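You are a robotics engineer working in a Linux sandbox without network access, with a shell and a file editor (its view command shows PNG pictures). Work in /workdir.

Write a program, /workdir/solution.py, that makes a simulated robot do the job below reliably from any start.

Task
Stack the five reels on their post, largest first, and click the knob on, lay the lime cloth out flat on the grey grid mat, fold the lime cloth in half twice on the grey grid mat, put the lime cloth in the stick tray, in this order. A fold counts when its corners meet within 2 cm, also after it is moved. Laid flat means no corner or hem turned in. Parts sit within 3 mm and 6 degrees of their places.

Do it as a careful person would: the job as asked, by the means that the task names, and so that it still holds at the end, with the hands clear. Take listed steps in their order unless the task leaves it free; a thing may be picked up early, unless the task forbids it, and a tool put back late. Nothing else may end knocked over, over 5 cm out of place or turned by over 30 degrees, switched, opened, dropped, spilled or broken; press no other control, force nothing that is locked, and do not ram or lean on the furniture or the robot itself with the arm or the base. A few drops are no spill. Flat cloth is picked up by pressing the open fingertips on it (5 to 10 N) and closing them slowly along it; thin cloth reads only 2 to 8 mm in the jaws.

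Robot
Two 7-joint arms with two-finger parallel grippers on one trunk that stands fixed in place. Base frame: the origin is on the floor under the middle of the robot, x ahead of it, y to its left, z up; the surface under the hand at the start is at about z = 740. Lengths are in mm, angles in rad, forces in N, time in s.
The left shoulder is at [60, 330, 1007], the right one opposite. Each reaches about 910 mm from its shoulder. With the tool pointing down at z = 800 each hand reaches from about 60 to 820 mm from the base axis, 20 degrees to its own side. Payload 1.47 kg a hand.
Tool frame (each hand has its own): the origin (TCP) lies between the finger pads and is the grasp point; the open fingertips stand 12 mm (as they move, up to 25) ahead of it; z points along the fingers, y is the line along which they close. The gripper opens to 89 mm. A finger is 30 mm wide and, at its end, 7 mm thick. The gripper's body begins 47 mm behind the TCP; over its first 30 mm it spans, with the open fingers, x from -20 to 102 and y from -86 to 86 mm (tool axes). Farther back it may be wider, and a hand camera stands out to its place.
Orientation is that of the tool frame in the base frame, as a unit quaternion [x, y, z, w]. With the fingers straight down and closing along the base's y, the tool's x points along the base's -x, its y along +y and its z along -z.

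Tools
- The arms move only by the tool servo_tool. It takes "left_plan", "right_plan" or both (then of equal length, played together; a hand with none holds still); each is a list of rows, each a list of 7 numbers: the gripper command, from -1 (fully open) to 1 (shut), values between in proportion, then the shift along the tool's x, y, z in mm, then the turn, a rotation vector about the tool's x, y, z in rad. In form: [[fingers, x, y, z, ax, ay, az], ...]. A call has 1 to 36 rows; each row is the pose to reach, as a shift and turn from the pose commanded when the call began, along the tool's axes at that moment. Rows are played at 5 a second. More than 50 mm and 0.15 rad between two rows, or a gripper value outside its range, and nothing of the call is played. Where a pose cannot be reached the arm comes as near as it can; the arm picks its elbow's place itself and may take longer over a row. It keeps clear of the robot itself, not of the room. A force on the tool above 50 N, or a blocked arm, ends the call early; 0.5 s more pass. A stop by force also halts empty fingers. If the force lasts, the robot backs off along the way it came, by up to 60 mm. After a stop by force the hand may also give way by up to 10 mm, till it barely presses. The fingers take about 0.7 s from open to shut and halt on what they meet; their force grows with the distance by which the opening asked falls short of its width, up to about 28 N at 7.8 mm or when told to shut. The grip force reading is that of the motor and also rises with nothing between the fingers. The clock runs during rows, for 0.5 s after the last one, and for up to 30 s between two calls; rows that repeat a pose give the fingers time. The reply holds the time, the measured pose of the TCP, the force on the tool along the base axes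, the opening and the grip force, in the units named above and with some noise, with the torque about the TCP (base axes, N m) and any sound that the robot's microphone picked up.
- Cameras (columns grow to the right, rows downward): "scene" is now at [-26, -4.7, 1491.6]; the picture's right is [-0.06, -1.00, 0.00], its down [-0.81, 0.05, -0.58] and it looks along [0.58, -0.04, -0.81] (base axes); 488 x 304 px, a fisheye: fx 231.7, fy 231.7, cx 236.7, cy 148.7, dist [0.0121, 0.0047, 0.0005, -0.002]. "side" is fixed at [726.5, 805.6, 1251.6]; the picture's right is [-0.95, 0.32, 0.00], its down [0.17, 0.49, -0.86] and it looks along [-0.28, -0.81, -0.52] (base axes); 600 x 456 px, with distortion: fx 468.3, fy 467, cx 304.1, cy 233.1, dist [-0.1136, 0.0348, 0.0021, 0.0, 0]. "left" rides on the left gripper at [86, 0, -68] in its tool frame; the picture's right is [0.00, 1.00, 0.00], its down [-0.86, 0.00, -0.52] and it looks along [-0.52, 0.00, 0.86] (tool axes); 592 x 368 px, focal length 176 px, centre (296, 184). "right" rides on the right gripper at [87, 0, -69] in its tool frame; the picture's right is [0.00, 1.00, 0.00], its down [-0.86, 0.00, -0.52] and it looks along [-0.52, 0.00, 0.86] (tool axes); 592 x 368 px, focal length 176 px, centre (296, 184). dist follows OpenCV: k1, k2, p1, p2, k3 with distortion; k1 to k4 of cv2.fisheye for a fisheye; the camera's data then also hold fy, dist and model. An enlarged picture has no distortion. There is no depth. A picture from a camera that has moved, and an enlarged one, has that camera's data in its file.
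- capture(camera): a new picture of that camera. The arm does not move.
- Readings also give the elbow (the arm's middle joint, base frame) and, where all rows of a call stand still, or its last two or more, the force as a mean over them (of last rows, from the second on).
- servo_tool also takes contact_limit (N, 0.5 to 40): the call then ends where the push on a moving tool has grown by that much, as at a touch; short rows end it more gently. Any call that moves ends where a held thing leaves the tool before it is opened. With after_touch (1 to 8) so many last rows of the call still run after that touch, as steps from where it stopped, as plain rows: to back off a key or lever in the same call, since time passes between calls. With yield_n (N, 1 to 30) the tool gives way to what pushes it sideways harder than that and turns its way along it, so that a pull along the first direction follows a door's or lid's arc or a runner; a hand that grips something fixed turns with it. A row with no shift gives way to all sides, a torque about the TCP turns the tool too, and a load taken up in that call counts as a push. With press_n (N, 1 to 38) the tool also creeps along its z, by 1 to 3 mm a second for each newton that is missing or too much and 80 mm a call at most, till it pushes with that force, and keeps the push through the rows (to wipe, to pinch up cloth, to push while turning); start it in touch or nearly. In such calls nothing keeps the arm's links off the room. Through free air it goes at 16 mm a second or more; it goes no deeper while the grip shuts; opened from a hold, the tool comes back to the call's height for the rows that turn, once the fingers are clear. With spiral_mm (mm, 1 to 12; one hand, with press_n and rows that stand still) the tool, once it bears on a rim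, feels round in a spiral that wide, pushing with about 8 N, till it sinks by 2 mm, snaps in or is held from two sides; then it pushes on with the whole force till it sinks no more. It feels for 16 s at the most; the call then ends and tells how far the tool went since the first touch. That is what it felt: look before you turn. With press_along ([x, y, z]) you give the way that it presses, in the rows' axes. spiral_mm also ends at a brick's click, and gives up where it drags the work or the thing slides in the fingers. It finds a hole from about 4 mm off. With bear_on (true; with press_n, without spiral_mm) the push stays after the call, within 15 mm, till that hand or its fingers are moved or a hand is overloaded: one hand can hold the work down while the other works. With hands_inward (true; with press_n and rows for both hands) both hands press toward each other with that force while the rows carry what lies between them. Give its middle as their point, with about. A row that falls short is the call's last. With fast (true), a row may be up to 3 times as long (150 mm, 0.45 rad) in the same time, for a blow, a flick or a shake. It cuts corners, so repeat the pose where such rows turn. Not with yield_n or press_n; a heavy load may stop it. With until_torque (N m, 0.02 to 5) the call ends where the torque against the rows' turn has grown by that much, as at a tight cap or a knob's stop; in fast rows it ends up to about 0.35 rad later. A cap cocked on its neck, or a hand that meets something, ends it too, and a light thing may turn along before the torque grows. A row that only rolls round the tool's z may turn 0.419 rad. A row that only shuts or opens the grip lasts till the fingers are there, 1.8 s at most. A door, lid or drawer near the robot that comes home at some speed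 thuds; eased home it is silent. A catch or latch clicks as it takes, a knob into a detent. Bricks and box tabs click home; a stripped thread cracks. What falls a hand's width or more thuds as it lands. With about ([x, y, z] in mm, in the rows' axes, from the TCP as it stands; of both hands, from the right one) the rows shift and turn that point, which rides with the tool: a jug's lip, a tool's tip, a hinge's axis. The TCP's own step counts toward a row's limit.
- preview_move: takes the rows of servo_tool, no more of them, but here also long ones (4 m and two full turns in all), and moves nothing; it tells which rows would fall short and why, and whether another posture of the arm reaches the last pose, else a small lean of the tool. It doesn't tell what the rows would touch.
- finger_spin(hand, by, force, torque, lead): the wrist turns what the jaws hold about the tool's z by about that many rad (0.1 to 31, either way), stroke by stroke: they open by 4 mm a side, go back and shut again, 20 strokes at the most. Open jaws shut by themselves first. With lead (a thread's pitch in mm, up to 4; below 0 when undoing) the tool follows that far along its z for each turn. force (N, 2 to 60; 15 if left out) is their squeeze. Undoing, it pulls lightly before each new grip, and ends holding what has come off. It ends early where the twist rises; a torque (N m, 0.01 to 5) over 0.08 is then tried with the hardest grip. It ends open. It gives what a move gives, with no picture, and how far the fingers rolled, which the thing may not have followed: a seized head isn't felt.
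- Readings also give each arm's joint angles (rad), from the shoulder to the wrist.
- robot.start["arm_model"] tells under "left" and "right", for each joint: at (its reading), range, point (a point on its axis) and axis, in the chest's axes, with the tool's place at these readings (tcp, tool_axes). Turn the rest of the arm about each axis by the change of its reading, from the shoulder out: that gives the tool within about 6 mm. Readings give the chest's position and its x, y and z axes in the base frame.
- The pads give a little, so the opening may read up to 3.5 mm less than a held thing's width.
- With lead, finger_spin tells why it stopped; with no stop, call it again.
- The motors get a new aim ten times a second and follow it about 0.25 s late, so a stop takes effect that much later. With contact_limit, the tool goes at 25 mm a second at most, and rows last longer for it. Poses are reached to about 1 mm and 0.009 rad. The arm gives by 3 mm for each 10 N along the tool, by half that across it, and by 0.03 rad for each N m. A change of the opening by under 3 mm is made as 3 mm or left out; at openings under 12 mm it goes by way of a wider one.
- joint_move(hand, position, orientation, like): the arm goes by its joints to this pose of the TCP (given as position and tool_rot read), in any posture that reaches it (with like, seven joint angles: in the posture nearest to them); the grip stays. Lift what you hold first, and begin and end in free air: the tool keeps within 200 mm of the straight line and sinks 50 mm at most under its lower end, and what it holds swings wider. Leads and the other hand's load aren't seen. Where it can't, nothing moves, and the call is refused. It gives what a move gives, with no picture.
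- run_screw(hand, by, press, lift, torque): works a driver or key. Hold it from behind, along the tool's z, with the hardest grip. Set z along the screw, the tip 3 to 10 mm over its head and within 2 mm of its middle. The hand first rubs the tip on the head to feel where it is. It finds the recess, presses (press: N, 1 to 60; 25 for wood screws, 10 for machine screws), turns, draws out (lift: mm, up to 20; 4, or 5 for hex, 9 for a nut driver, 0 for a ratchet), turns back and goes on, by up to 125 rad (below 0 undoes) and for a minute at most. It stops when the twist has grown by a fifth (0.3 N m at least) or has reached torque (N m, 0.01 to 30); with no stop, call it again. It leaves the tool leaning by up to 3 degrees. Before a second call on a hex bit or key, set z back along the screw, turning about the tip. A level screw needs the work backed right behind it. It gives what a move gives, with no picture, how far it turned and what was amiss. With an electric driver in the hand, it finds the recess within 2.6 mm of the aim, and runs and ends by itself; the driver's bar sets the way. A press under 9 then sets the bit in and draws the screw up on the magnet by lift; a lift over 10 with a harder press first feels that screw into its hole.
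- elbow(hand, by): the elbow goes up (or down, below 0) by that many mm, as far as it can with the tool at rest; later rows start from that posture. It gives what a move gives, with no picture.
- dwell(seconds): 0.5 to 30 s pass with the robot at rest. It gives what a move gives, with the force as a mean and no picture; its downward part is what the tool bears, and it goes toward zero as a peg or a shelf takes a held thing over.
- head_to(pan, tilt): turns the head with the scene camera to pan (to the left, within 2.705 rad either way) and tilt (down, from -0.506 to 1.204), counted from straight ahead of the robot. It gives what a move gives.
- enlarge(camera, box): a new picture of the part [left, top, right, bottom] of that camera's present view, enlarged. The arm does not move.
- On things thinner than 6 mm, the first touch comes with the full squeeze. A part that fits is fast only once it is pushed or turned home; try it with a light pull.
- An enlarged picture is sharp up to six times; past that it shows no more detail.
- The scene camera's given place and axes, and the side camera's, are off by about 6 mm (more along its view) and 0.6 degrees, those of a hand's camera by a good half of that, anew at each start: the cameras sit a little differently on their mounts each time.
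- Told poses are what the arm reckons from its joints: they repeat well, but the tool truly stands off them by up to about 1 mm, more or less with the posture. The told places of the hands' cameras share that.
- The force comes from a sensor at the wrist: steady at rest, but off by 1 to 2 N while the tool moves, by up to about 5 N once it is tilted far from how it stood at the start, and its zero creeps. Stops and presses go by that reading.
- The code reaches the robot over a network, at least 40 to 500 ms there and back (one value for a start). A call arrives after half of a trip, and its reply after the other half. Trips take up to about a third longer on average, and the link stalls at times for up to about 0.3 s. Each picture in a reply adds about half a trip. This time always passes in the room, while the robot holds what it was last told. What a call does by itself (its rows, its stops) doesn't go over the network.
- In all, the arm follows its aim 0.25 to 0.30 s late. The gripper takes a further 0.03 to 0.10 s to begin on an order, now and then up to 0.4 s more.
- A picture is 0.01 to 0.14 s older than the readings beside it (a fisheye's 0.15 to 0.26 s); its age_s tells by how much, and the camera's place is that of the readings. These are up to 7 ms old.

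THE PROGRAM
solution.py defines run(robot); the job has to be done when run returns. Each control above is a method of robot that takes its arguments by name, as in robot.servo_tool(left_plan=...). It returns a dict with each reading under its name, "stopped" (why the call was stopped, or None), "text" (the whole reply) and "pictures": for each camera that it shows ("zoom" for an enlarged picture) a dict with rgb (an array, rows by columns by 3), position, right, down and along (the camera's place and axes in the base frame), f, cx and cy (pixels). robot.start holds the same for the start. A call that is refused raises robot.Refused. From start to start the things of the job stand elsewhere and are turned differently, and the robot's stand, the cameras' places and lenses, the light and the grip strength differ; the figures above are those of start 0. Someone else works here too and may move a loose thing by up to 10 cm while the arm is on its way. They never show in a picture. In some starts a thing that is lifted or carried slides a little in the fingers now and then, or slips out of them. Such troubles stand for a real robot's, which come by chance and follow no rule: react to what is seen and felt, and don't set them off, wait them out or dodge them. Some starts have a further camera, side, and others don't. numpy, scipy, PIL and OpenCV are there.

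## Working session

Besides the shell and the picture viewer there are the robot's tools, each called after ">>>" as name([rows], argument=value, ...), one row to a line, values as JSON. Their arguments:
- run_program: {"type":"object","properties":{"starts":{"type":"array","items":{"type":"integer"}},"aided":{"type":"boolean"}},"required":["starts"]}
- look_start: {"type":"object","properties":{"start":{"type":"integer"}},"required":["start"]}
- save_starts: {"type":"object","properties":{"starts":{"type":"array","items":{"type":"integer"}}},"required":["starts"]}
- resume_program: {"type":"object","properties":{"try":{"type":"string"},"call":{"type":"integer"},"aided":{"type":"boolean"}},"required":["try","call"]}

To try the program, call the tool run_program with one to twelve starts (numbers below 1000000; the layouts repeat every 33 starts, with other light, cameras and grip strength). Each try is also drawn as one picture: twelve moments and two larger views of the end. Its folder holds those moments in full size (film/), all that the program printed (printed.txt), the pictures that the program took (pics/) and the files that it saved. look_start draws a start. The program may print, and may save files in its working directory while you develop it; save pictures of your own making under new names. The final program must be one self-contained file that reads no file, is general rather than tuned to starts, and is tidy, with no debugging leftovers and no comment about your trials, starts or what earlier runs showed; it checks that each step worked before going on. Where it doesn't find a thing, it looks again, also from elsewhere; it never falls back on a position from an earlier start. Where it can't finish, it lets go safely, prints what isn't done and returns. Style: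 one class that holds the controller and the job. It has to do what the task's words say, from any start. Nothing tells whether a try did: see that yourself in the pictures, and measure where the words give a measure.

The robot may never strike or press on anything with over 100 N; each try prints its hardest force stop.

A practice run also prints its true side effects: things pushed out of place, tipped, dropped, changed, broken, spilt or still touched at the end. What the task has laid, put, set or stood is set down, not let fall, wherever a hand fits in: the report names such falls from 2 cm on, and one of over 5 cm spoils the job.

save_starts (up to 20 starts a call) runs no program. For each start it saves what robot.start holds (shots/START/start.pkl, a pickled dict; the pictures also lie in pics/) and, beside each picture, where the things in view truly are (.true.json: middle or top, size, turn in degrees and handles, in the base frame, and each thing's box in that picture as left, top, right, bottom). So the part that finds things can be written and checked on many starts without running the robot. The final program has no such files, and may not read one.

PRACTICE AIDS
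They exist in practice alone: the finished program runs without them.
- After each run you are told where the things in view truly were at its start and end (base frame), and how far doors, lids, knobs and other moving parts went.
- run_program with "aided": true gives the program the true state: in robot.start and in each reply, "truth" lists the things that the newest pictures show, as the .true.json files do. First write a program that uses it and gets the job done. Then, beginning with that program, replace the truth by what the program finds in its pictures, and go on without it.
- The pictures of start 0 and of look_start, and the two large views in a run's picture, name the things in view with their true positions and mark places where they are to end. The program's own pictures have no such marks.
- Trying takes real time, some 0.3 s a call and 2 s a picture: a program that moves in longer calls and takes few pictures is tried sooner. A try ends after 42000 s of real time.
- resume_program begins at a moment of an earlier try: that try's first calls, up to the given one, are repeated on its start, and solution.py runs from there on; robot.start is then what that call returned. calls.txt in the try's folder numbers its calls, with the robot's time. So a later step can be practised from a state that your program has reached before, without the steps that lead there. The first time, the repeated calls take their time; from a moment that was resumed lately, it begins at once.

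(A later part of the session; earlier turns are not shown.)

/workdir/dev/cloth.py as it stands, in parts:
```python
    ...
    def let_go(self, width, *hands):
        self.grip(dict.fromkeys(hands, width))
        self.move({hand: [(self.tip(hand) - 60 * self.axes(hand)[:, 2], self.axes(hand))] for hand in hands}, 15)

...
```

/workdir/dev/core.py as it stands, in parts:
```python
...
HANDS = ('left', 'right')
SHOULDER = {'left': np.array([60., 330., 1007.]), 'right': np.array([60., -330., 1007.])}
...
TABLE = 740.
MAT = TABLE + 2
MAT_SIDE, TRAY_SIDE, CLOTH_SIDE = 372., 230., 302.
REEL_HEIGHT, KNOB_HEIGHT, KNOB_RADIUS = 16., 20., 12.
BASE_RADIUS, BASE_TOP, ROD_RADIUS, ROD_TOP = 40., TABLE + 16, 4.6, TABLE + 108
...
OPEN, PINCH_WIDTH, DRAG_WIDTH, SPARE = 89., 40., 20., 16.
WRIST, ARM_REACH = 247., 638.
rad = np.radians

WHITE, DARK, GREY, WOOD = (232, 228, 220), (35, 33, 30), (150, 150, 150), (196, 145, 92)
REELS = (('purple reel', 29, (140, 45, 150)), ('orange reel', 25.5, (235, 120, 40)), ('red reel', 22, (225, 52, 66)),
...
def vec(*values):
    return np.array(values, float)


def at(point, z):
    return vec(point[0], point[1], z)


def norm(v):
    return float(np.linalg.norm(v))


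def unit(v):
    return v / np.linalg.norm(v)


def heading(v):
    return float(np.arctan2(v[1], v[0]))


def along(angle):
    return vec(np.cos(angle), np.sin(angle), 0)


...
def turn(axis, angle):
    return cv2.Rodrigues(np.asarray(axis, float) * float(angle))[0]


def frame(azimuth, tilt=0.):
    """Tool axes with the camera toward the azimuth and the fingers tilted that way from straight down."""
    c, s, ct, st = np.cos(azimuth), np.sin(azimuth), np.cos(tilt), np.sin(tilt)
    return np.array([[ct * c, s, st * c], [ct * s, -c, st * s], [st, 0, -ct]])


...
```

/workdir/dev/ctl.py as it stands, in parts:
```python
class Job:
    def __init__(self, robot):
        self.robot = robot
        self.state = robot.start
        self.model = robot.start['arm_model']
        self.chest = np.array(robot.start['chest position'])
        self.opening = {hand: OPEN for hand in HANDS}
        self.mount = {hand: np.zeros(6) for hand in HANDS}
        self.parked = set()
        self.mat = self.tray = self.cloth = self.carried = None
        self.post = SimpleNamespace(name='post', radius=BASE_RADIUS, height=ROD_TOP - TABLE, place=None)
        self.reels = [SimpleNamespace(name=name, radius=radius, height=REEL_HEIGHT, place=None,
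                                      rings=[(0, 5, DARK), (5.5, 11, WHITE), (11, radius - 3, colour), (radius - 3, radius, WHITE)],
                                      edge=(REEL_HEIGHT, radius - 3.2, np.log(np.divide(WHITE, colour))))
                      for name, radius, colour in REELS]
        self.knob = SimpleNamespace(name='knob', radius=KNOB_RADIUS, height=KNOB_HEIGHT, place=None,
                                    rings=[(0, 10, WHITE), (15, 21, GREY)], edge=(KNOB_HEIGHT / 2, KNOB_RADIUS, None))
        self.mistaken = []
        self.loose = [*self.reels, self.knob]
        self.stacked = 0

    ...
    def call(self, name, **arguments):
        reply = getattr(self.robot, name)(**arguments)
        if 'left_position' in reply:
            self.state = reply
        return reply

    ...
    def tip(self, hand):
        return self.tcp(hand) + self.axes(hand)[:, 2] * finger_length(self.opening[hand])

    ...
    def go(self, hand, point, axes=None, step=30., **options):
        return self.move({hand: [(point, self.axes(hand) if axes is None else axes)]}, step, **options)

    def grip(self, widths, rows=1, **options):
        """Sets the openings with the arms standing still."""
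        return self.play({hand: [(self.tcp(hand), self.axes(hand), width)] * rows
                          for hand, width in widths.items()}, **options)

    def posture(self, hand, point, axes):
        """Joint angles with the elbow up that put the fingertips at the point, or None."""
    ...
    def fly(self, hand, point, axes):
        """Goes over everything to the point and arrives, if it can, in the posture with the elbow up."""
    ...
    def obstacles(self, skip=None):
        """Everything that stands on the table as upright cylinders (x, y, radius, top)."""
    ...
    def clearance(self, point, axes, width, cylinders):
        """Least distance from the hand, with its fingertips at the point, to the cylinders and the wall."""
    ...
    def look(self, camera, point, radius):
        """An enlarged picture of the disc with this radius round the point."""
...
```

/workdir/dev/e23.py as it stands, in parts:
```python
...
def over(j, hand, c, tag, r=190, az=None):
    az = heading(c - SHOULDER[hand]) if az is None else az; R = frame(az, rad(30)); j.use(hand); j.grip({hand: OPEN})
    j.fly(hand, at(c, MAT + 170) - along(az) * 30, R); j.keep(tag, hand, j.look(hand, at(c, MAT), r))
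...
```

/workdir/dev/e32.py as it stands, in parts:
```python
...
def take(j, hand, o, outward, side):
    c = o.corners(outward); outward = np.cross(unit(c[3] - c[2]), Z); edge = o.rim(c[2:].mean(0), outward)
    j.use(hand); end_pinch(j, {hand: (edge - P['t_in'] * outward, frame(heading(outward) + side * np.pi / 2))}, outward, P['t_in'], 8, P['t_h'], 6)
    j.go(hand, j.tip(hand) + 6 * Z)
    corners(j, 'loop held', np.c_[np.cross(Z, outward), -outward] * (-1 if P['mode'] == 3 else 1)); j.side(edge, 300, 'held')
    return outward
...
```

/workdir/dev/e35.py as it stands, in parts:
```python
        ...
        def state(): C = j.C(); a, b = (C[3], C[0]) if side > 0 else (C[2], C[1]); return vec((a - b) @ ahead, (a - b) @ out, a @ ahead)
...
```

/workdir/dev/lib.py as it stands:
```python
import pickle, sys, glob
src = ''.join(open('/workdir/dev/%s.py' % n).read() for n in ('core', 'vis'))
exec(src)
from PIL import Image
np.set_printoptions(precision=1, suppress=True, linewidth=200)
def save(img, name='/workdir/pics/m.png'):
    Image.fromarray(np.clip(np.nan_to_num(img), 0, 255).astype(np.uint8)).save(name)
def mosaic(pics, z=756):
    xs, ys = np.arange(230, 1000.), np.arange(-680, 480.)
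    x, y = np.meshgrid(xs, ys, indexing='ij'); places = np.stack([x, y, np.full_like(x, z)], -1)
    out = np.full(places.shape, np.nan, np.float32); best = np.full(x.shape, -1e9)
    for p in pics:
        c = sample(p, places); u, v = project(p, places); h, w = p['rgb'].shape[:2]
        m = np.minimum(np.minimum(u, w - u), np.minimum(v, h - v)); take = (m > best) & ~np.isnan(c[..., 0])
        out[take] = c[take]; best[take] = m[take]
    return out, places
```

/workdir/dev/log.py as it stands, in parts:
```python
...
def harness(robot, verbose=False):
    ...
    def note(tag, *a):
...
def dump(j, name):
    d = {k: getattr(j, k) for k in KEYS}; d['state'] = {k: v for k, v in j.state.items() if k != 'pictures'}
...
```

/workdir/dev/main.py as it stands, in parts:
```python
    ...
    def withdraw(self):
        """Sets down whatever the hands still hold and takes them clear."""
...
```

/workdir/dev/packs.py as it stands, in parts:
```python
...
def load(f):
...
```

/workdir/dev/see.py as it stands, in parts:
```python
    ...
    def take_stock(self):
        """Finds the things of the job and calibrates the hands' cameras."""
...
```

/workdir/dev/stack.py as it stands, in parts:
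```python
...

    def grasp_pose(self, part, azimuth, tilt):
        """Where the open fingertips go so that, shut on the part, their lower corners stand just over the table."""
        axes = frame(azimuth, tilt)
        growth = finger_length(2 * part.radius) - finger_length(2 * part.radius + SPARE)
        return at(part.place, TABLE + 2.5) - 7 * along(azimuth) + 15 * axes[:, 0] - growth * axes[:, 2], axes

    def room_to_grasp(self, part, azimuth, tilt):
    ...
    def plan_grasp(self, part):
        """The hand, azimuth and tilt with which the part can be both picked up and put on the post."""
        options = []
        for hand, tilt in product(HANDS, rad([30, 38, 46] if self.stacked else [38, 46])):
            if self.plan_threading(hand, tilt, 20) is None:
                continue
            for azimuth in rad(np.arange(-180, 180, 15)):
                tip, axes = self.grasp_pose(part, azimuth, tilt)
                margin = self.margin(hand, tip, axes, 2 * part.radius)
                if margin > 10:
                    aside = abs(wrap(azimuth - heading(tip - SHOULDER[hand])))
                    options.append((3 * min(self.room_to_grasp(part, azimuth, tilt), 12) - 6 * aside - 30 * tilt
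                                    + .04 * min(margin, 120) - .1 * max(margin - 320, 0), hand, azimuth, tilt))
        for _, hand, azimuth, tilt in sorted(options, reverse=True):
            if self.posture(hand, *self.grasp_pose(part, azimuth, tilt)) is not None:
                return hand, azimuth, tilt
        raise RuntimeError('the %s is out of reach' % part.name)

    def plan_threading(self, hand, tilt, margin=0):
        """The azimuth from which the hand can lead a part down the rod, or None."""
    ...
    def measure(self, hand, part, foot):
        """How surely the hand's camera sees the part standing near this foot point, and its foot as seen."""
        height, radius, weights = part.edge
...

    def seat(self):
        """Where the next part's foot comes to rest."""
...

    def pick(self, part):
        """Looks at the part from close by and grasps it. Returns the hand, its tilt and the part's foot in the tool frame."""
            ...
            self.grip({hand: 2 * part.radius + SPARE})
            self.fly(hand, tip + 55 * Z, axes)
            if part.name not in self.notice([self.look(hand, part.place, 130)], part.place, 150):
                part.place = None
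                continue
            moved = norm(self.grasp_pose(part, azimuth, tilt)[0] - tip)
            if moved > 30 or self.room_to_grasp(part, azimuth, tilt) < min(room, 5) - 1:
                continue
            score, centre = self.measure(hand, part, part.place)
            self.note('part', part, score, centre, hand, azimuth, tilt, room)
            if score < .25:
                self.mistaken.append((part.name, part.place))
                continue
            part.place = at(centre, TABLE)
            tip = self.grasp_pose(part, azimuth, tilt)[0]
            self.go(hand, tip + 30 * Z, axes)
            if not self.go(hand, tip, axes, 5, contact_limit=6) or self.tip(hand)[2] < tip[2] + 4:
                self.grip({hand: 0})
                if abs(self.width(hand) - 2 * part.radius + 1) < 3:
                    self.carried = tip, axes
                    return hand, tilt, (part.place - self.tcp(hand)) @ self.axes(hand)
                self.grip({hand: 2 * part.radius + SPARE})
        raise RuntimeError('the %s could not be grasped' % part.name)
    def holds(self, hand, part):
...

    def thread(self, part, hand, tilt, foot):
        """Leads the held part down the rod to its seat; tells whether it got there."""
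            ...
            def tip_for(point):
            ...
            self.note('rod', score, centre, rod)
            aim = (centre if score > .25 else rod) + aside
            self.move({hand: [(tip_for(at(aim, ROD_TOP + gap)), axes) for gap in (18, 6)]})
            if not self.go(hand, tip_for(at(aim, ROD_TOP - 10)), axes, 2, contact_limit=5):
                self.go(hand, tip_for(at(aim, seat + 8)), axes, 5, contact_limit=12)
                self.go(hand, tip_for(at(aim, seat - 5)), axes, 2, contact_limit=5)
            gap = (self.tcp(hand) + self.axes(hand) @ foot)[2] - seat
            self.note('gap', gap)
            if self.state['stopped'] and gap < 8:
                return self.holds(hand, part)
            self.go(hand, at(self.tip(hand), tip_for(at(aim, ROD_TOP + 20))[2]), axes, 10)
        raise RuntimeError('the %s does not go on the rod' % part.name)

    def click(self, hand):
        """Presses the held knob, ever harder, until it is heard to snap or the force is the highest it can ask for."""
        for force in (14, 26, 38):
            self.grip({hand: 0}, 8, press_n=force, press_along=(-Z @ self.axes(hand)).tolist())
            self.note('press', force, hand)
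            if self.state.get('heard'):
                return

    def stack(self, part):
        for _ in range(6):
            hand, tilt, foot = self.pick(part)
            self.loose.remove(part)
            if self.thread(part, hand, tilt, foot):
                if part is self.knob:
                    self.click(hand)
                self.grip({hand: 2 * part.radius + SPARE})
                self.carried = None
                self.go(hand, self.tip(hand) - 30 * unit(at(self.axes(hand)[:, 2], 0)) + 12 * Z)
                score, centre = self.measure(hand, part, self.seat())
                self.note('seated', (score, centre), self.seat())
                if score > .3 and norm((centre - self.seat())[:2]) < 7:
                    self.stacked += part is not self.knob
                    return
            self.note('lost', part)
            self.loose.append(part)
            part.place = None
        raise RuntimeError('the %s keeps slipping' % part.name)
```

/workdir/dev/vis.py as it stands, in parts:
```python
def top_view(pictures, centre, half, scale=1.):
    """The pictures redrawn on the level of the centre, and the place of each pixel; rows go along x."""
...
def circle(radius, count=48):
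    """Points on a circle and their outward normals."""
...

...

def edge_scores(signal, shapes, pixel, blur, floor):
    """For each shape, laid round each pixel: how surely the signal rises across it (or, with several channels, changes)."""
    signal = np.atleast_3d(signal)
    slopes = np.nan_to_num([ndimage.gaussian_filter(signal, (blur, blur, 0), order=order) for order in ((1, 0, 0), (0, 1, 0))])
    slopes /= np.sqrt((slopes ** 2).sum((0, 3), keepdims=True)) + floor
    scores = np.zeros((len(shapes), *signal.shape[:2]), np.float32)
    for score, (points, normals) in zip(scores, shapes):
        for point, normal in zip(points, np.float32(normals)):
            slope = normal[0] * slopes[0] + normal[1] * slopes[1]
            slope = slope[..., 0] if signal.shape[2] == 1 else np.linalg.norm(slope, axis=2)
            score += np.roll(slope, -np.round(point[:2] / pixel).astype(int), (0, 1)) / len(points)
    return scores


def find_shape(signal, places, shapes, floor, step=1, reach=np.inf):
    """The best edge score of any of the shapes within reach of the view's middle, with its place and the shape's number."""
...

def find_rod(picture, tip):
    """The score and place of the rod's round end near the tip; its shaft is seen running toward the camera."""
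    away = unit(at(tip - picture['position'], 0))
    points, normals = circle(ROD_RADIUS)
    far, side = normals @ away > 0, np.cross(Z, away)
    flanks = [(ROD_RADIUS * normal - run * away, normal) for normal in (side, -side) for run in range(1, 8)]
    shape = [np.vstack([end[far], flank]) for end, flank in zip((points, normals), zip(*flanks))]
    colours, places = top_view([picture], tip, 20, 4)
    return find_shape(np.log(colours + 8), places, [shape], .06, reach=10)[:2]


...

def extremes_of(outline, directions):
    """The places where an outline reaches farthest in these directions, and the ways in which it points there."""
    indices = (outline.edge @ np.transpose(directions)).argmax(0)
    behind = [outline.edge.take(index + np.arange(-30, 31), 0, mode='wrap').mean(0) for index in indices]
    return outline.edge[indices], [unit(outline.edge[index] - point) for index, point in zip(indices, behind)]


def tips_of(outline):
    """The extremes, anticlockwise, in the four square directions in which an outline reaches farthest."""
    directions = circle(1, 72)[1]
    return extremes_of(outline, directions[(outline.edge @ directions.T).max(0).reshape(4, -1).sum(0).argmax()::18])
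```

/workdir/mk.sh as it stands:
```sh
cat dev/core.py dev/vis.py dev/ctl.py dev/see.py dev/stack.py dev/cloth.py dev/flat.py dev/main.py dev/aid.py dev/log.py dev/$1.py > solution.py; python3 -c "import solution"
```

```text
truly, parts that move: brown shipping carton back bottom flap turns from 90 (shut) to 0 (open) degrees: 0 at the start, 0 to 0 on the way, 0 at the end; brown shipping carton right bottom flap turns from 90 (shut) to 0 (open) degrees: -0 at the start, -0 to -0 on the way, -0 at the end; brown shipping carton back wall turns from 90 (shut) to 0 (open) degrees: 178 at the start, 178 to 178 on the way, 178 at the end; brown shipping carton right top flap turns from 90 (shut) to 0 (open) degrees: -0 at the start, -0 to -0 on the way, -0 at the end
kno l-60/30 r369 0.56 held 0.60 [1.  0.2 0. ] rod 0.68 [-0.5  0. ] gap 2.9 p14 snap 844.7 seat 0.46 [ 0.2 -0.5]
lay at call 181
cloth 299 [304 299 302 302] yaw 10 [  2 -30] open 1.00 top 745 gap 432 
cloth 298 [305 301 301 303] yaw 0 [-15  18] open 1.00 top 745 gap 433 
still [  0   0  -4 -11  -4  -9   2 -14]; F1 [[39, 182], [35, 177], [41, -121], [43, -124]]
pack 153 [164 150 154 153] yaw 0 [-34 -49] open 0.27 top 768 gap 9 [[4, 0], [-4, 3], [2, -4]]
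stowed 158 [157 163 143 158] yaw 0 [-9 -9] open 0.29 top 764 gap 26 [[12, 22], [-2, 20], [1, -2]]

start 123: the program ran to its end; ended at 461 s after 267 calls; force stops 0; side effects: none; picture: runs/085_start123/film.png
truly, at the start (base frame, mm): ribbon post middle [403.0, 238.0, 794.0], turned -21.0 degrees; purple satin reel middle [418.0, -137.0, 748.0], turned 73.0 degrees; orange satin reel middle [428.0, 348.0, 748.0], turned -56.0 degrees; red satin reel middle [392.0, -28.0, 748.0], turned 97.0 degrees; teal satin reel middle [502.0, 220.0, 748.0], turned 122.0 degrees; pink satin reel middle [402.0, -341.0, 748.0], turned -4.0 degrees; post knob middle [612.0, -298.0, 750.0], turned 24.0 degrees; lime cloth middle [647.0, -67.0, 742.0], its own corners [[445.0, 25.0, 743.0], [552.0, -257.0, 741.0], [838.0, -156.0, 742.0], [731.0, 127.0, 745.0]], 100% lying open; grey grid mat top [635.0, -55.0, 742.0], turned 90.0 degrees; stick tray top [697.0, 287.0, 744.0], turned -84.0 degrees
truly, at the end (base frame, mm): ribbon post middle [405.0, 240.0, 794.0], turned -22.0 degrees; purple satin reel middle [405.0, 240.0, 764.0], turned 155.0 degrees; orange satin reel middle [405.0, 241.0, 780.0], turned -27.0 degrees; red satin reel middle [405.0, 240.0, 796.0], turned 167.0 degrees; teal satin reel middle [405.0, 240.0, 812.0], turned 90.0 degrees; pink satin reel middle [405.0, 240.0, 828.0], turned 80.0 degrees; post knob middle [405.0, 240.0, 848.0], turned 78.0 degrees; lime cloth middle [696.0, 285.0, 747.0], its own corners [[779.0, 223.0, 748.0], [780.0, 226.0, 745.0], [780.0, 224.0, 746.0], [768.0, 223.0, 747.0]], 27% lying open; grey grid mat top [635.0, -55.0, 742.0], turned 90.0 degrees; stick tray top [697.0, 287.0, 744.0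], turned -84.0 degrees; brown shipping carton right bottom flap middle [412.0, 785.0, 745.0], turned to -0.0 degrees (shut 90.0, open 0.0); red tape gun middle [466.0, 594.0, 769.0], turned 10.0 degrees; brown shipping carton back bottom flap middle [408.0, 820.0, 752.0], turned to 0.0 degrees (shut 90.0, open 0.0)
truly, parts that move: brown shipping carton right bottom flap turns from 90 (shut) to 0 (open) degrees: -0 at the start, -0 to -0 on the way, -0 at the end; brown shipping carton back bottom flap turns from 90 (shut) to 0 (open) degrees: 0 at the start, 0 to 0 on the way, 0 at the end; brown shipping carton right top flap turns from 90 (shut) to 0 (open) degrees: -0 at the start, -0 to -0 on the way, -0 at the end
kno r0/30 r282 0.55 held 0.48 [1.5 2.8 0. ] rod 0.69 [ 0.2 -0.5] gap 6.2
p14 None 847.9 p26 None 844.4 p38 None 844.4 seat 0.43 [1.2 1.8]
lay at call 193
cloth 299 [304 299 302 302] yaw 20 [ 12 -11] open 1.00 top 745 gap 433 
cloth 298 [303 298 301 302] yaw 1 [-15  18] open 1.00 top 745 gap 430 
still [ 0  1 -1 -5 -3  2  2 -4]; F1 [[81, 186], [78, 181], [86, -117], [86, -120]]
pack 152 [165 145 154 153] yaw -1 [ 10 -49] open 0.26 top 769 gap 9 [[0, -9], [-6, -4], [0, -2]]
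stowed 148 [142 152 141 147] yaw 10 [-3 -5] open 0.27 top 764 gap 13 [[-1, -3], [-12, -3], [0, -2]]

start 124: the program ran to its end; ended at 384 s after 258 calls; force stops 0; side effects: none; picture: runs/085_start124/film.png
truly, at the start (base frame, mm): ribbon post middle [421.0, 17.0, 794.0], turned 49.0 degrees; purple satin reel middle [843.0, -373.0, 748.0], turned 139.0 degrees; orange satin reel middle [486.0, 150.0, 748.0], turned -52.0 degrees; red satin reel middle [452.0, -397.0, 748.0], turned 21.0 degrees; teal satin reel middle [374.0, 204.0, 748.0], turned -35.0 degrees; pink satin reel middle [459.0, -284.0, 748.0], turned 67.0 degrees; post knob middle [685.0, -377.0, 750.0], turned 138.0 degrees; lime cloth middle [698.0, -117.0, 742.0], its own corners [[499.0, -19.0, 743.0], [597.0, -305.0, 742.0], [886.0, -213.0, 743.0], [789.0, 73.0, 745.0]], 100% lying open; grey grid mat top [685.0, -105.0, 742.0], turned 90.0 degrees; stick tray top [731.0, 225.0, 744.0], turned -93.0 degrees; yellow painting t-shirt middle [640.0, -719.0, 765.0], its own corners (two of the hem, then the upper outer ends) [[630.0, -742.0, 741.0], [624.0, -719.0, 793.0], [590.0, -803.0, 741.0], [600.0, -623.0, 741.0]], the middle of its top edge [767.0, -780.0, 747.0], 21% lying open
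truly, at the end (base frame, mm): ribbon post middle [423.0, 18.0, 794.0], turned 50.0 degrees; purple satin reel middle [423.0, 19.0, 764.0], turned -178.0 degrees; orange satin reel middle [423.0, 18.0, 780.0], turned -53.0 degrees; red satin reel middle [423.0, 19.0, 796.0], turned 5.0 degrees; teal satin reel middle [423.0, 18.0, 812.0], turned -35.0 degrees; pink satin reel middle [423.0, 18.0, 828.0], turned 87.0 degrees; post knob middle [423.0, 18.0, 848.0], turned -160.0 degrees; lime cloth middle [726.0, 224.0, 747.0], its own corners [[797.0, 149.0, 748.0], [800.0, 153.0, 745.0], [801.0, 150.0, 746.0], [785.0, 150.0, 747.0]], 27% lying open; grey grid mat top [685.0, -105.0, 742.0], turned 90.0 degrees; stick tray top [731.0, 225.0, 744.0], turned -93.0 degrees; brown shipping carton right bottom flap middle [462.0, 735.0, 745.0], turned to -0.0 degrees (shut 90.0, open 0.0); brown shipping carton back bottom flap middle [458.0, 770.0, 752.0], turned to 0.0 degrees (shut 90.0, open 0.0)
truly, parts that move: brown shipping carton right bottom flap turns from 90 (shut) to 0 (open) degrees: -0 at the start, -0 to -0 on the way, -0 at the end; brown shipping carton back bottom flap turns from 90 (shut) to 0 (open) degrees: 0 at the start, 0 to 0 on the way, 0 at the end; brown shipping carton right top flap turns from 90 (shut) to 0 (open) degrees: -0 at the start, -0 to -0 on the way, -0 at the end
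kno r0/30 r240 0.55 held 0.51 [ 2.2 -1.5  0. ] rod 0.67 [ 0.5 -0.8] gap 3.0 p14 None 844.2 p26 None 843.8 p38 None 843.7 seat 0.42 [ 3.  -0.2]
lay at call 184
cloth 300 [305 301 303 303] yaw 18 [ 13 -13] open 1.00 top 745 gap 433 
cloth 299 [305 303 302 303] yaw -0 [-15  19] open 1.00 top 745 gap 433 
still [  0  -1  -2  -7  -2  -7   1 -12]; F1 [[39, 185], [34, 181], [43, -118], [43, -121]]
pack 152 [164 145 155 154] yaw -1 [-31 -50] open 0.27 top 769 gap 13 [[3, -9], [-9, -6], [0, -3]]
stowed 150 [143 153 142 148] yaw 1 [-8 -4] open 0.27 top 764 gap 16 [[-3, -4], [-15, -3], [1, -3]]
```

```bash
cd /workdir; python3 - <<'E'
import sys; sys.path.insert(0,'dev')
from lib import *
S=pickle.load(open('runs/085_start118/shots.pkl','rb'))
idx=[i for i,s in enumerate(S) if s['tag']==45]
print(len(S),idx)
T=[]
for i in idx[-13:-5]:
    s=S[i]; im=Image.fromarray(s['pic']['rgb']); im=im.resize((int(im.width*300/im.height),300)); k=s['T']['post knob']
    print(i,s['cam'],s['at'],{a:k[a] for a in k if a not in('name','box')}); T.append(np.array(im)[:, :400])
T=[np.pad(t,((0,0),(0,400-t.shape[1]),(0,0))) for t in T]
save(np.vstack([np.hstack(T[:4]),np.hstack(T[4:])]))
E
```

```text
86 [21, 23, 25, 27, 29, 31, 33, 35, 37, 39, 41, 43, 45, 47, 49, 51, 59, 61, 63, 66, 69, 72, 75, 78, 81, 84]
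47 right [ 317.8 -233.2  883.7] {'centre': [659.0, -446.0, 750.0], 'size': [24.0, 24.0, 20.0], 'yaw': -150.0, 'tilt': 0, 'foot_top_z': [740.0, 760.0]}
49 right [ 384. -161.  836.] {'centre': [659.0, -446.0, 750.0], 'size': [24.0, 24.0, 20.0], 'yaw': -150.0, 'tilt': 0, 'foot_top_z': [740.0, 760.0]}
51 right [ 660. -447.  750.] {'centre': [659.0, -446.0, 750.0], 'size': [24.0, 24.0, 20.0], 'yaw': -150.0, 'tilt': 0, 'foot_top_z': [740.0, 760.0]}
59 right [ 668. -522.  750.] {'centre': [670.0, -521.0, 751.0], 'size': [24.0, 24.0, 20.0], 'yaw': 180.0, 'tilt': 90, 'foot_top_z': [735.0, 767.0]}
61 right [ 670.8 -522.2  750. ] {'centre': [672.0, -522.0, 751.0], 'size': [24.0, 24.0, 20.0], 'yaw': 164.0, 'tilt': 90, 'foot_top_z': [735.0, 767.0]}
63 right [ 316.7 -225.7  878.8] {'centre': [316.0, -225.0, 880.0], 'size': [24.0, 24.0, 20.0], 'yaw': -138.0, 'tilt': 92, 'foot_top_z': [864.0, 896.0]}
66 right [ 318.3 -232.3  877.8] {'centre': [318.0, -231.0, 879.0], 'size': [24.0, 24.0, 20.0], 'yaw': -137.0, 'tilt': 92, 'foot_top_z': [863.0, 895.0]}
69 right [ 316.7 -232.3  878.7] {'centre': [316.0, -231.0, 880.0], 'size': [24.0, 24.0, 20.0], 'yaw': -138.0, 'tilt': 92, 'foot_top_z': [864.0, 896.0]}
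```

View /workdir/pics/m.png

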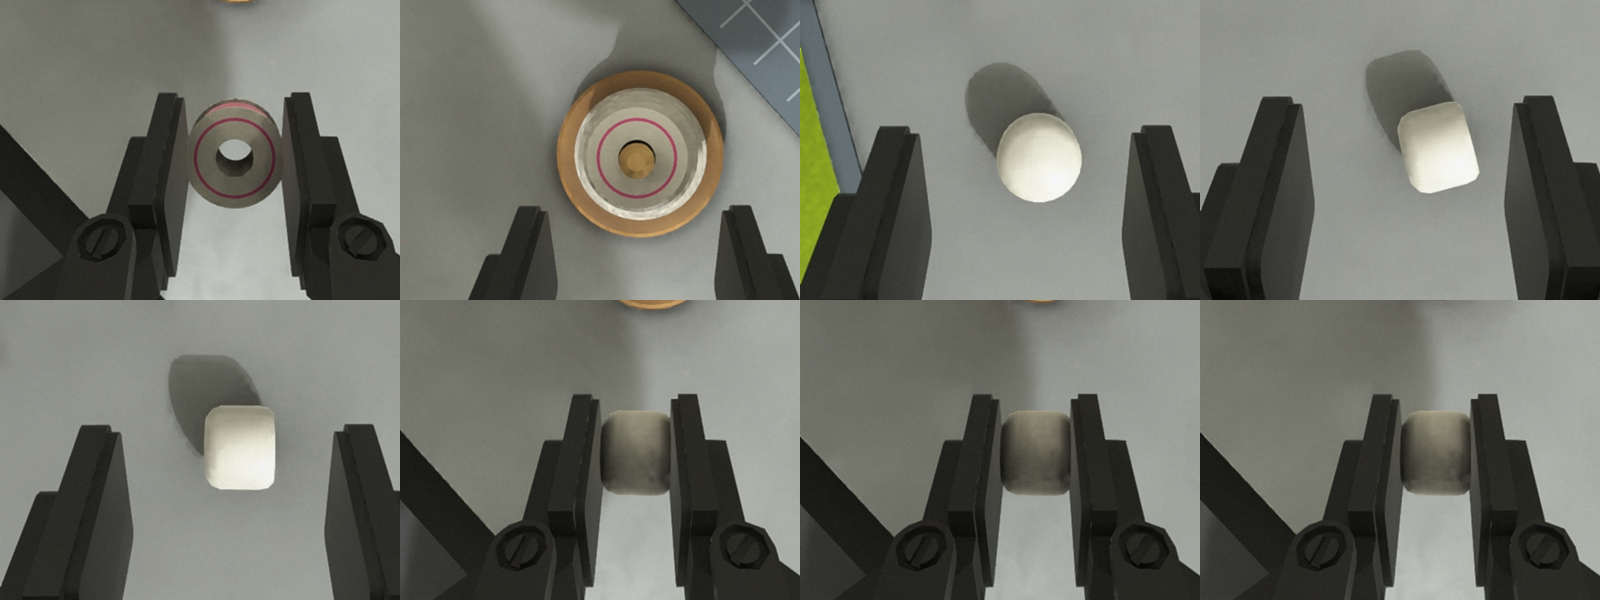

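```bash
cd /workdir && python3 - <<'E'
v=open('dev/vis.py').read()
a=v.index('def extremes_of'); v=v[:a]+'''def tips_of(outline):
    """Where an outline reaches farthest in four square directions, anticlockwise, and the ways in which it points there."""
    reaches = outline.edge @ circle(1, 72)[1].T
    indices = reaches.argmax(0)[reaches.max(0).reshape(4, -1).sum(0).argmax()::18]
    behind = [outline.edge.take(index + np.arange(-30, 31), 0, mode='wrap').mean(0) for index in indices]
    return outline.edge[indices], [unit(outline.edge[index] - point) for index, point in zip(indices, behind)]
'''
v=v.replace('''def edge_scores(''','''def barrel(yaw):
    """Points on the outline of the knob lying along this heading, and their outward normals."""
    halves, ways = vec(KNOB_HEIGHT / 2, KNOB_RADIUS, 1), circle(1)[1]
    points = ways / np.linalg.norm(ways / halves, 4, 1, keepdims=True)
    return points @ turn(Z, -yaw), np.array([unit(slope) for slope in points ** 3 / halves ** 4]) @ turn(Z, -yaw)


def edge_scores(''')
v=v.replace('''def find_rod(''','''def find_knob(picture, centre):
    """The score and place of the knob near the centre, and its axis: Z if upright, -Z if its hole shows, else level."""
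    colours, places = top_view([picture], centre, KNOB_RADIUS + 12, 4)
    yaws = rad(np.arange(0, 180, 6))
    score, place, number = find_shape(np.log(colours + 8), places, [*map(barrel, yaws), circle(KNOB_RADIUS)], .06, reach=9)
    if number < len(yaws):
        return score, place, along(yaws[number])
    distance, brightness = np.linalg.norm(places - place, axis=2), colours.mean(2)
    hole = np.percentile(brightness[distance < 4], 30) < .8 * np.percentile(brightness[np.abs(distance - 7.5) < 1], 20)
    return score, place, -Z if hole else Z


def find_rod(''')
open('dev/vis.py','w').write(v)
E
python3 - <<'E'
import sys; sys.path.insert(0,'/workdir/dev')
from lib import *
for f in sorted(glob.glob('/workdir/runs/08[5]_*/shots.pkl')+glob.glob('/workdir/runs/06[1-3]_*/shots.pkl')):
    S=pickle.load(open(f,'rb')); out=[]
    for s in S:
        if s['tag']==45 and abs(s['at'][2]-750)<.1:
            colours, places = top_view([s['pic']], s['at']+Z, 24, 4); sig=np.log(colours+8); yaws=rad(np.arange(0,180,6))
            b=find_shape(sig,places,[*map(barrel,yaws)],.06,reach=9); c=find_shape(sig,places,[circle(12)],.06,reach=9); k=s['T']['post knob']
            d,br=np.linalg.norm(places-c[1],axis=2),colours.mean(2)
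            out.append('b%.2f@%d c%.2f h%.2f'%(b[0],np.degrees(yaws[b[2]]),c[0],np.percentile(br[d<4],30)/np.percentile(br[np.abs(d-7.5)<1],20))+(' T%d/%d'%(k['tilt'],k['yaw']) if k['tilt'] else ''))
    print(f.split('/')[-2][4:],*out,end=' | ')
E
```

```text
start14 b0.43@144 c0.54 h1.19 | start20 b0.50@78 c0.59 h1.13 | start22 b0.48@138 c0.56 h1.15 | start28 b0.49@119 c0.58 h1.14 b0.57@6 c0.45 h1.28 T90/93 | start31 b0.48@102 c0.57 h1.11 | start36 b0.51@18 c0.65 h1.02 | start38 | start41 b0.46@132 c0.58 h1.11 | start44 b0.46@114 c0.54 h1.11 | start38 b0.48@114 c0.55 h1.10 | start43 b0.45@156 c0.56 h1.10 | start45 b0.51@102 c0.62 h1.11 | start47 b0.50@78 c0.50 h1.13 | start50 b0.52@90 c0.60 h1.17 | start60 b0.46@119 c0.58 h1.12 | start113 b0.42@132 c0.52 h1.17 | start114 b0.47@132 c0.57 h1.09 | start115 b0.44@102 c0.54 h1.12 | start116 b0.48@90 c0.60 h1.06 | start117 b0.44@119 c0.54 h1.09 | start118 b0.46@132 c0.57 h1.15 b0.52@90 c0.38 h1.34 T90/180 b0.56@78 c0.37 h1.34 T90/164 | start119 b0.49@108 c0.55 h1.43 | start120 b0.48@102 c0.54 h1.12 | start121 b0.48@108 c0.57 h1.13 | start122 b0.52@102 c0.57 h1.14 | start123 b0.46@132 c0.55 h1.08 | start124 b0.43@156 c0.55 h1.11 | 
```

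```bash
cd /workdir && cp dev/stack.py dev/old/stack_v1.py && python3 - <<'E'
v=open('dev/vis.py').read()
v=v.replace('''    yaws = rad(np.arange(0, 180, 6))
    score, place, number = find_shape(np.log(colours + 8), places, [*map(barrel, yaws), circle(KNOB_RADIUS)], .06, reach=9)
    if number < len(yaws):
        return score, place, along(yaws[number])
''','''    yaws = rad(np.arange(0, 180, 6))
    (score, place, _), (lying, middle, number) = (find_shape(np.log(colours + 8), places, shapes, .06, reach=9)
                                                  for shapes in ([circle(KNOB_RADIUS)], [barrel(yaw) for yaw in yaws]))
    if lying > score + .05:
        return lying, middle, along(yaws[number])
''')
open('dev/vis.py','w').write(v)
k=open('dev/ctl.py').read()
k=k.replace("height=REEL_HEIGHT, place=None,","height=REEL_HEIGHT, place=None, axis=Z,").replace("height=KNOB_HEIGHT, place=None,","height=KNOB_HEIGHT, place=None, axis=Z,")
open('dev/ctl.py','w').write(k)
s=open('dev/stack.py').read()
s=s.replace('''        return at(part.place, TABLE + 2.5) - 7 * along(azimuth) + 15 * axes[:, 0] - growth * axes[:, 2], axes
''','''        corners = at(part.place, self.level(part.place) + 2.5) + (-7 if part.axis[2] > 0 else 1) * along(azimuth)
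        return corners + 15 * axes[:, 0] - growth * axes[:, 2], axes
''')
s=s.replace('''    def grasp_pose(''','''    def level(self, point):
        return MAT + 1 if np.abs(point - self.mat)[:2].max() < MAT_SIDE / 2 else TABLE

    def grasp_pose(''')
s=s.replace('''        """The hand, azimuth and tilt with which the part can be both picked up and put on the post."""
        options = []
        for hand, tilt in product(HANDS, rad([30, 38, 46] if self.stacked else [38, 46])):
            if self.plan_threading(hand, tilt, 20) is None:
                continue
            for azimuth in rad(np.arange(-180, 180, 15)):
''','''        """The hand, azimuth and tilt with which the part can be picked up and put on the post or, if upset, turned over."""
        options, upright = [], part.axis[2] > 0
        tilts = rad([30, 38, 46] if self.stacked else [38, 46]) if upright else [TURN_OVER[0]]
        for hand, tilt in product(HANDS, tilts):
            if upright and self.plan_threading(hand, tilt, 20) is None:
                continue
            for azimuth in heading(part.axis) + rad(np.arange(0, 360, 15 if part.axis[2] else 180)):
''')
s=s.replace('''            score, centre = self.measure(hand, part, part.place)
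            self.note('part', part, score, centre, hand, azimuth, tilt, room)
            if score < .25:
                self.mistaken.append((part.name, part.place))
                continue
            part.place = at(centre, TABLE)
''','''            planned = part.axis
            if part is self.knob:
                middle = at(part.place, self.level(part.place) + KNOB_HEIGHT / 2)
                score, centre, part.axis = find_knob(self.look(hand, middle, 45), middle)
            else:
                score, centre = self.measure(hand, part, at(part.place, self.level(part.place)))
            self.note('part', part, score, centre, hand, azimuth, tilt, room)
            if score < .25:
                self.mistaken.append((part.name, part.place))
                continue
            part.place = at(centre, self.level(centre))
            if part.axis[2] != planned[2] or abs(part.axis @ planned) < .97:
                continue
''')
s=s.replace('''    def click(self''','''    def turn_over(self, hand, foot):
        """Sets the held knob down on a free spot with the side that faced away from the hand underneath."""
        cylinders, options = self.obstacles(), []
        for x, y in product(range(340, 600, 30), range(-340, 341, 40)):
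            spot = vec(x, self.mat[1] + y, TABLE)
            axes = [frame(heading(spot - SHOULDER[hand]), tilt) for tilt in TURN_OVER]
            room = min(self.clearance(spot + 12 * Z, option, 45, cylinders) for option in axes)
            options.append((min(room, 40, np.abs(spot - self.mat).max() - MAT_SIDE / 2 - 40), -len(options), spot, axes))
        for _, _, spot, axes in sorted(options, reverse=True):
            if all(self.posture(hand, spot + height * Z, option) is not None for height in (10, 70) for option in axes):
                self.fly(hand, spot + 30 * Z, axes[1])
                self.go(hand, spot, axes[1], 2, contact_limit=3)
                self.go(hand, self.tip(hand) + 2 * Z)
                self.let_go(2 * KNOB_RADIUS + SPARE, hand)
                self.knob.place, self.knob.axis = spot, Z
                return
        raise RuntimeError('there is no room to turn the knob over')

    def click(self''').replace("def turn_over(self, hand, foot)","def turn_over(self, hand)")
s=s.replace('''            self.go(hand, at(self.tip(hand), tip_for(at(aim, ROD_TOP + 20))[2]), axes, 10)
        raise RuntimeError('the %s does not go on the rod' % part.name)
''','''            self.go(hand, at(self.tip(hand), tip_for(at(aim, ROD_TOP + 20))[2]), axes, 10)
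        return False
''')
a=s.index('    def stack(self')
s=s[:a]+'''    def stack(self, part):
        """Puts the part on the post and looks whether it sits there."""
        for _ in range(12):
            hand, tilt, foot = self.pick(part)
            self.loose.remove(part)
            if part.axis[2] <= 0:
                self.turn_over(hand)
            elif self.thread(part, hand, tilt, foot):
                if part is self.knob:
                    self.click(hand)
                self.grip({hand: 2 * part.radius + SPARE})
                self.go(hand, self.tip(hand) - 30 * unit(at(self.axes(hand)[:, 2], 0)) + 12 * Z)
                score, centre = self.measure(hand, part, self.seat())
                self.note('seated', (score, centre), self.seat())
                if score > .3 and norm((centre - self.seat())[:2]) < 7:
                    self.stacked += part is not self.knob
                    return
                part.place = None
            elif self.holds(hand, part):
                self.withdraw()
            else:
                self.note('lost', part)
                part.place = None
            self.carried = None
            self.loose.append(part)
        raise RuntimeError('the %s does not go on the post' % part.name)
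'''
open('dev/stack.py','w').write(s)
c=open('dev/core.py').read().replace("rad = np.radians\n","rad = np.radians\nTURN_OVER = rad([55, -20])\n"); open('dev/core.py','w').write(c)
E
grep -n "carried" dev/stack.py dev/main.py dev/ctl.py; grep -n "capture\|joint_move\|servo" runs/085_start118/calls.txt | sed -n '1,400p' | awk 'NR>110 && NR<150' | tr '\n' ';' | cut -c1-1500
```

```text
dev/stack.py:94:                    self.carried = tip, axes
dev/stack.py:193:            self.carried = None
dev/main.py:45:                if self.carried:
dev/main.py:46:                    self.fly(hand, self.carried[0] + 40 * Z, self.carried[1])
dev/ctl.py:11:        self.mat = self.tray = self.cloth = self.carried = None
165:165 235.4 s servo_tool;166:166 236.4 s servo_tool;167:167 237.9 s servo_tool;168:168 240.4 s joint_move;169:169 242.2 s servo_tool;170:170 243.4 s servo_tool;171:171 245.7 s joint_move;174:174 247.9 s capture;181:181 251.5 s servo_tool;182:182 253.6 s joint_move;183:183 255.6 s servo_tool;186:186 256.8 s servo_tool;187:187 258.8 s servo_tool;188:188 260.8 s servo_tool;189:189 261.9 s servo_tool;190:190 262.9 s servo_tool;191:191 264.9 s servo_tool;192:192 265.7 s joint_move;193:193 267.3 s servo_tool;196:196 268.7 s servo_tool;197:197 270.6 s servo_tool;198:198 271.8 s servo_tool;199:199 273.9 s servo_tool;200:200 276.3 s joint_move;201:201 278.9 s servo_tool;205:205 281.9 s servo_tool;206:206 283.4 s servo_tool;207:207 284.4 s servo_tool;208:208 285.8 s servo_tool;212:212 287.9 s servo_tool;213:213 289.9 s servo_tool;214:214 290.9 s servo_tool;215:215 292.3 s servo_tool;219:219 294.4 s servo_tool;220:220 296.3 s servo_tool;221:221 297.6 s servo_tool;222:222 299.0 s servo_tool;226:226 301.1 s servo_tool;227:227 302.7 s servo_tool;
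```

```bash
cd /workdir && python3 - <<'E'
s=open('dev/stack.py').read()
s=s.replace('''                self.grip({hand: 2 * part.radius + SPARE})
                self.go(hand, self.tip(hand) - 30''','''                self.grip({hand: 2 * part.radius + SPARE})
                self.carried = None
                self.go(hand, self.tip(hand) - 30''')
s=s.replace('''            if self.state['stopped'] and gap < 8:
''','''            if self.state['stopped'] and gap < 8:
                self.post.place = at(aim, TABLE)
''')
open('dev/stack.py','w').write(s)
E
cat > dev/e51.py <<'E'

def run(robot):
    j = harness(robot); j.take_stock(); j.stacked = 5; k = j.knob; note = j.note
    def log(tag, *a):
        if tag == 'part':
            t = j.T['post knob']; print('ax', k.axis, 'true %d/%d' % (t['tilt'], t['yaw']), '%.2f' % a[1], (a[2] - t['centre'])[:2], a[3][0], np.degrees(a[4:6]).round(), 'r%.0f' % a[6], k.place[:2].round())
        else: note(tag, *a)
    j.note = log
    try:
        hand, tilt, foot = j.pick(k)
        j.go(hand, j.tip(hand) + 70 * Z); j.go(hand, j.tip(hand), j.axes(hand) @ turn(Y, -.5)); j.grip({hand: 60}); j.call('dwell', seconds=2); k.place = None
        j.stack(k)
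    except RuntimeError as e: note('error'); print(e)
    j.withdraw(); pickle.dump(j.shots, open('shots.pkl', 'wb'))
E
sh mk.sh e51
```

```text
(no output)
```

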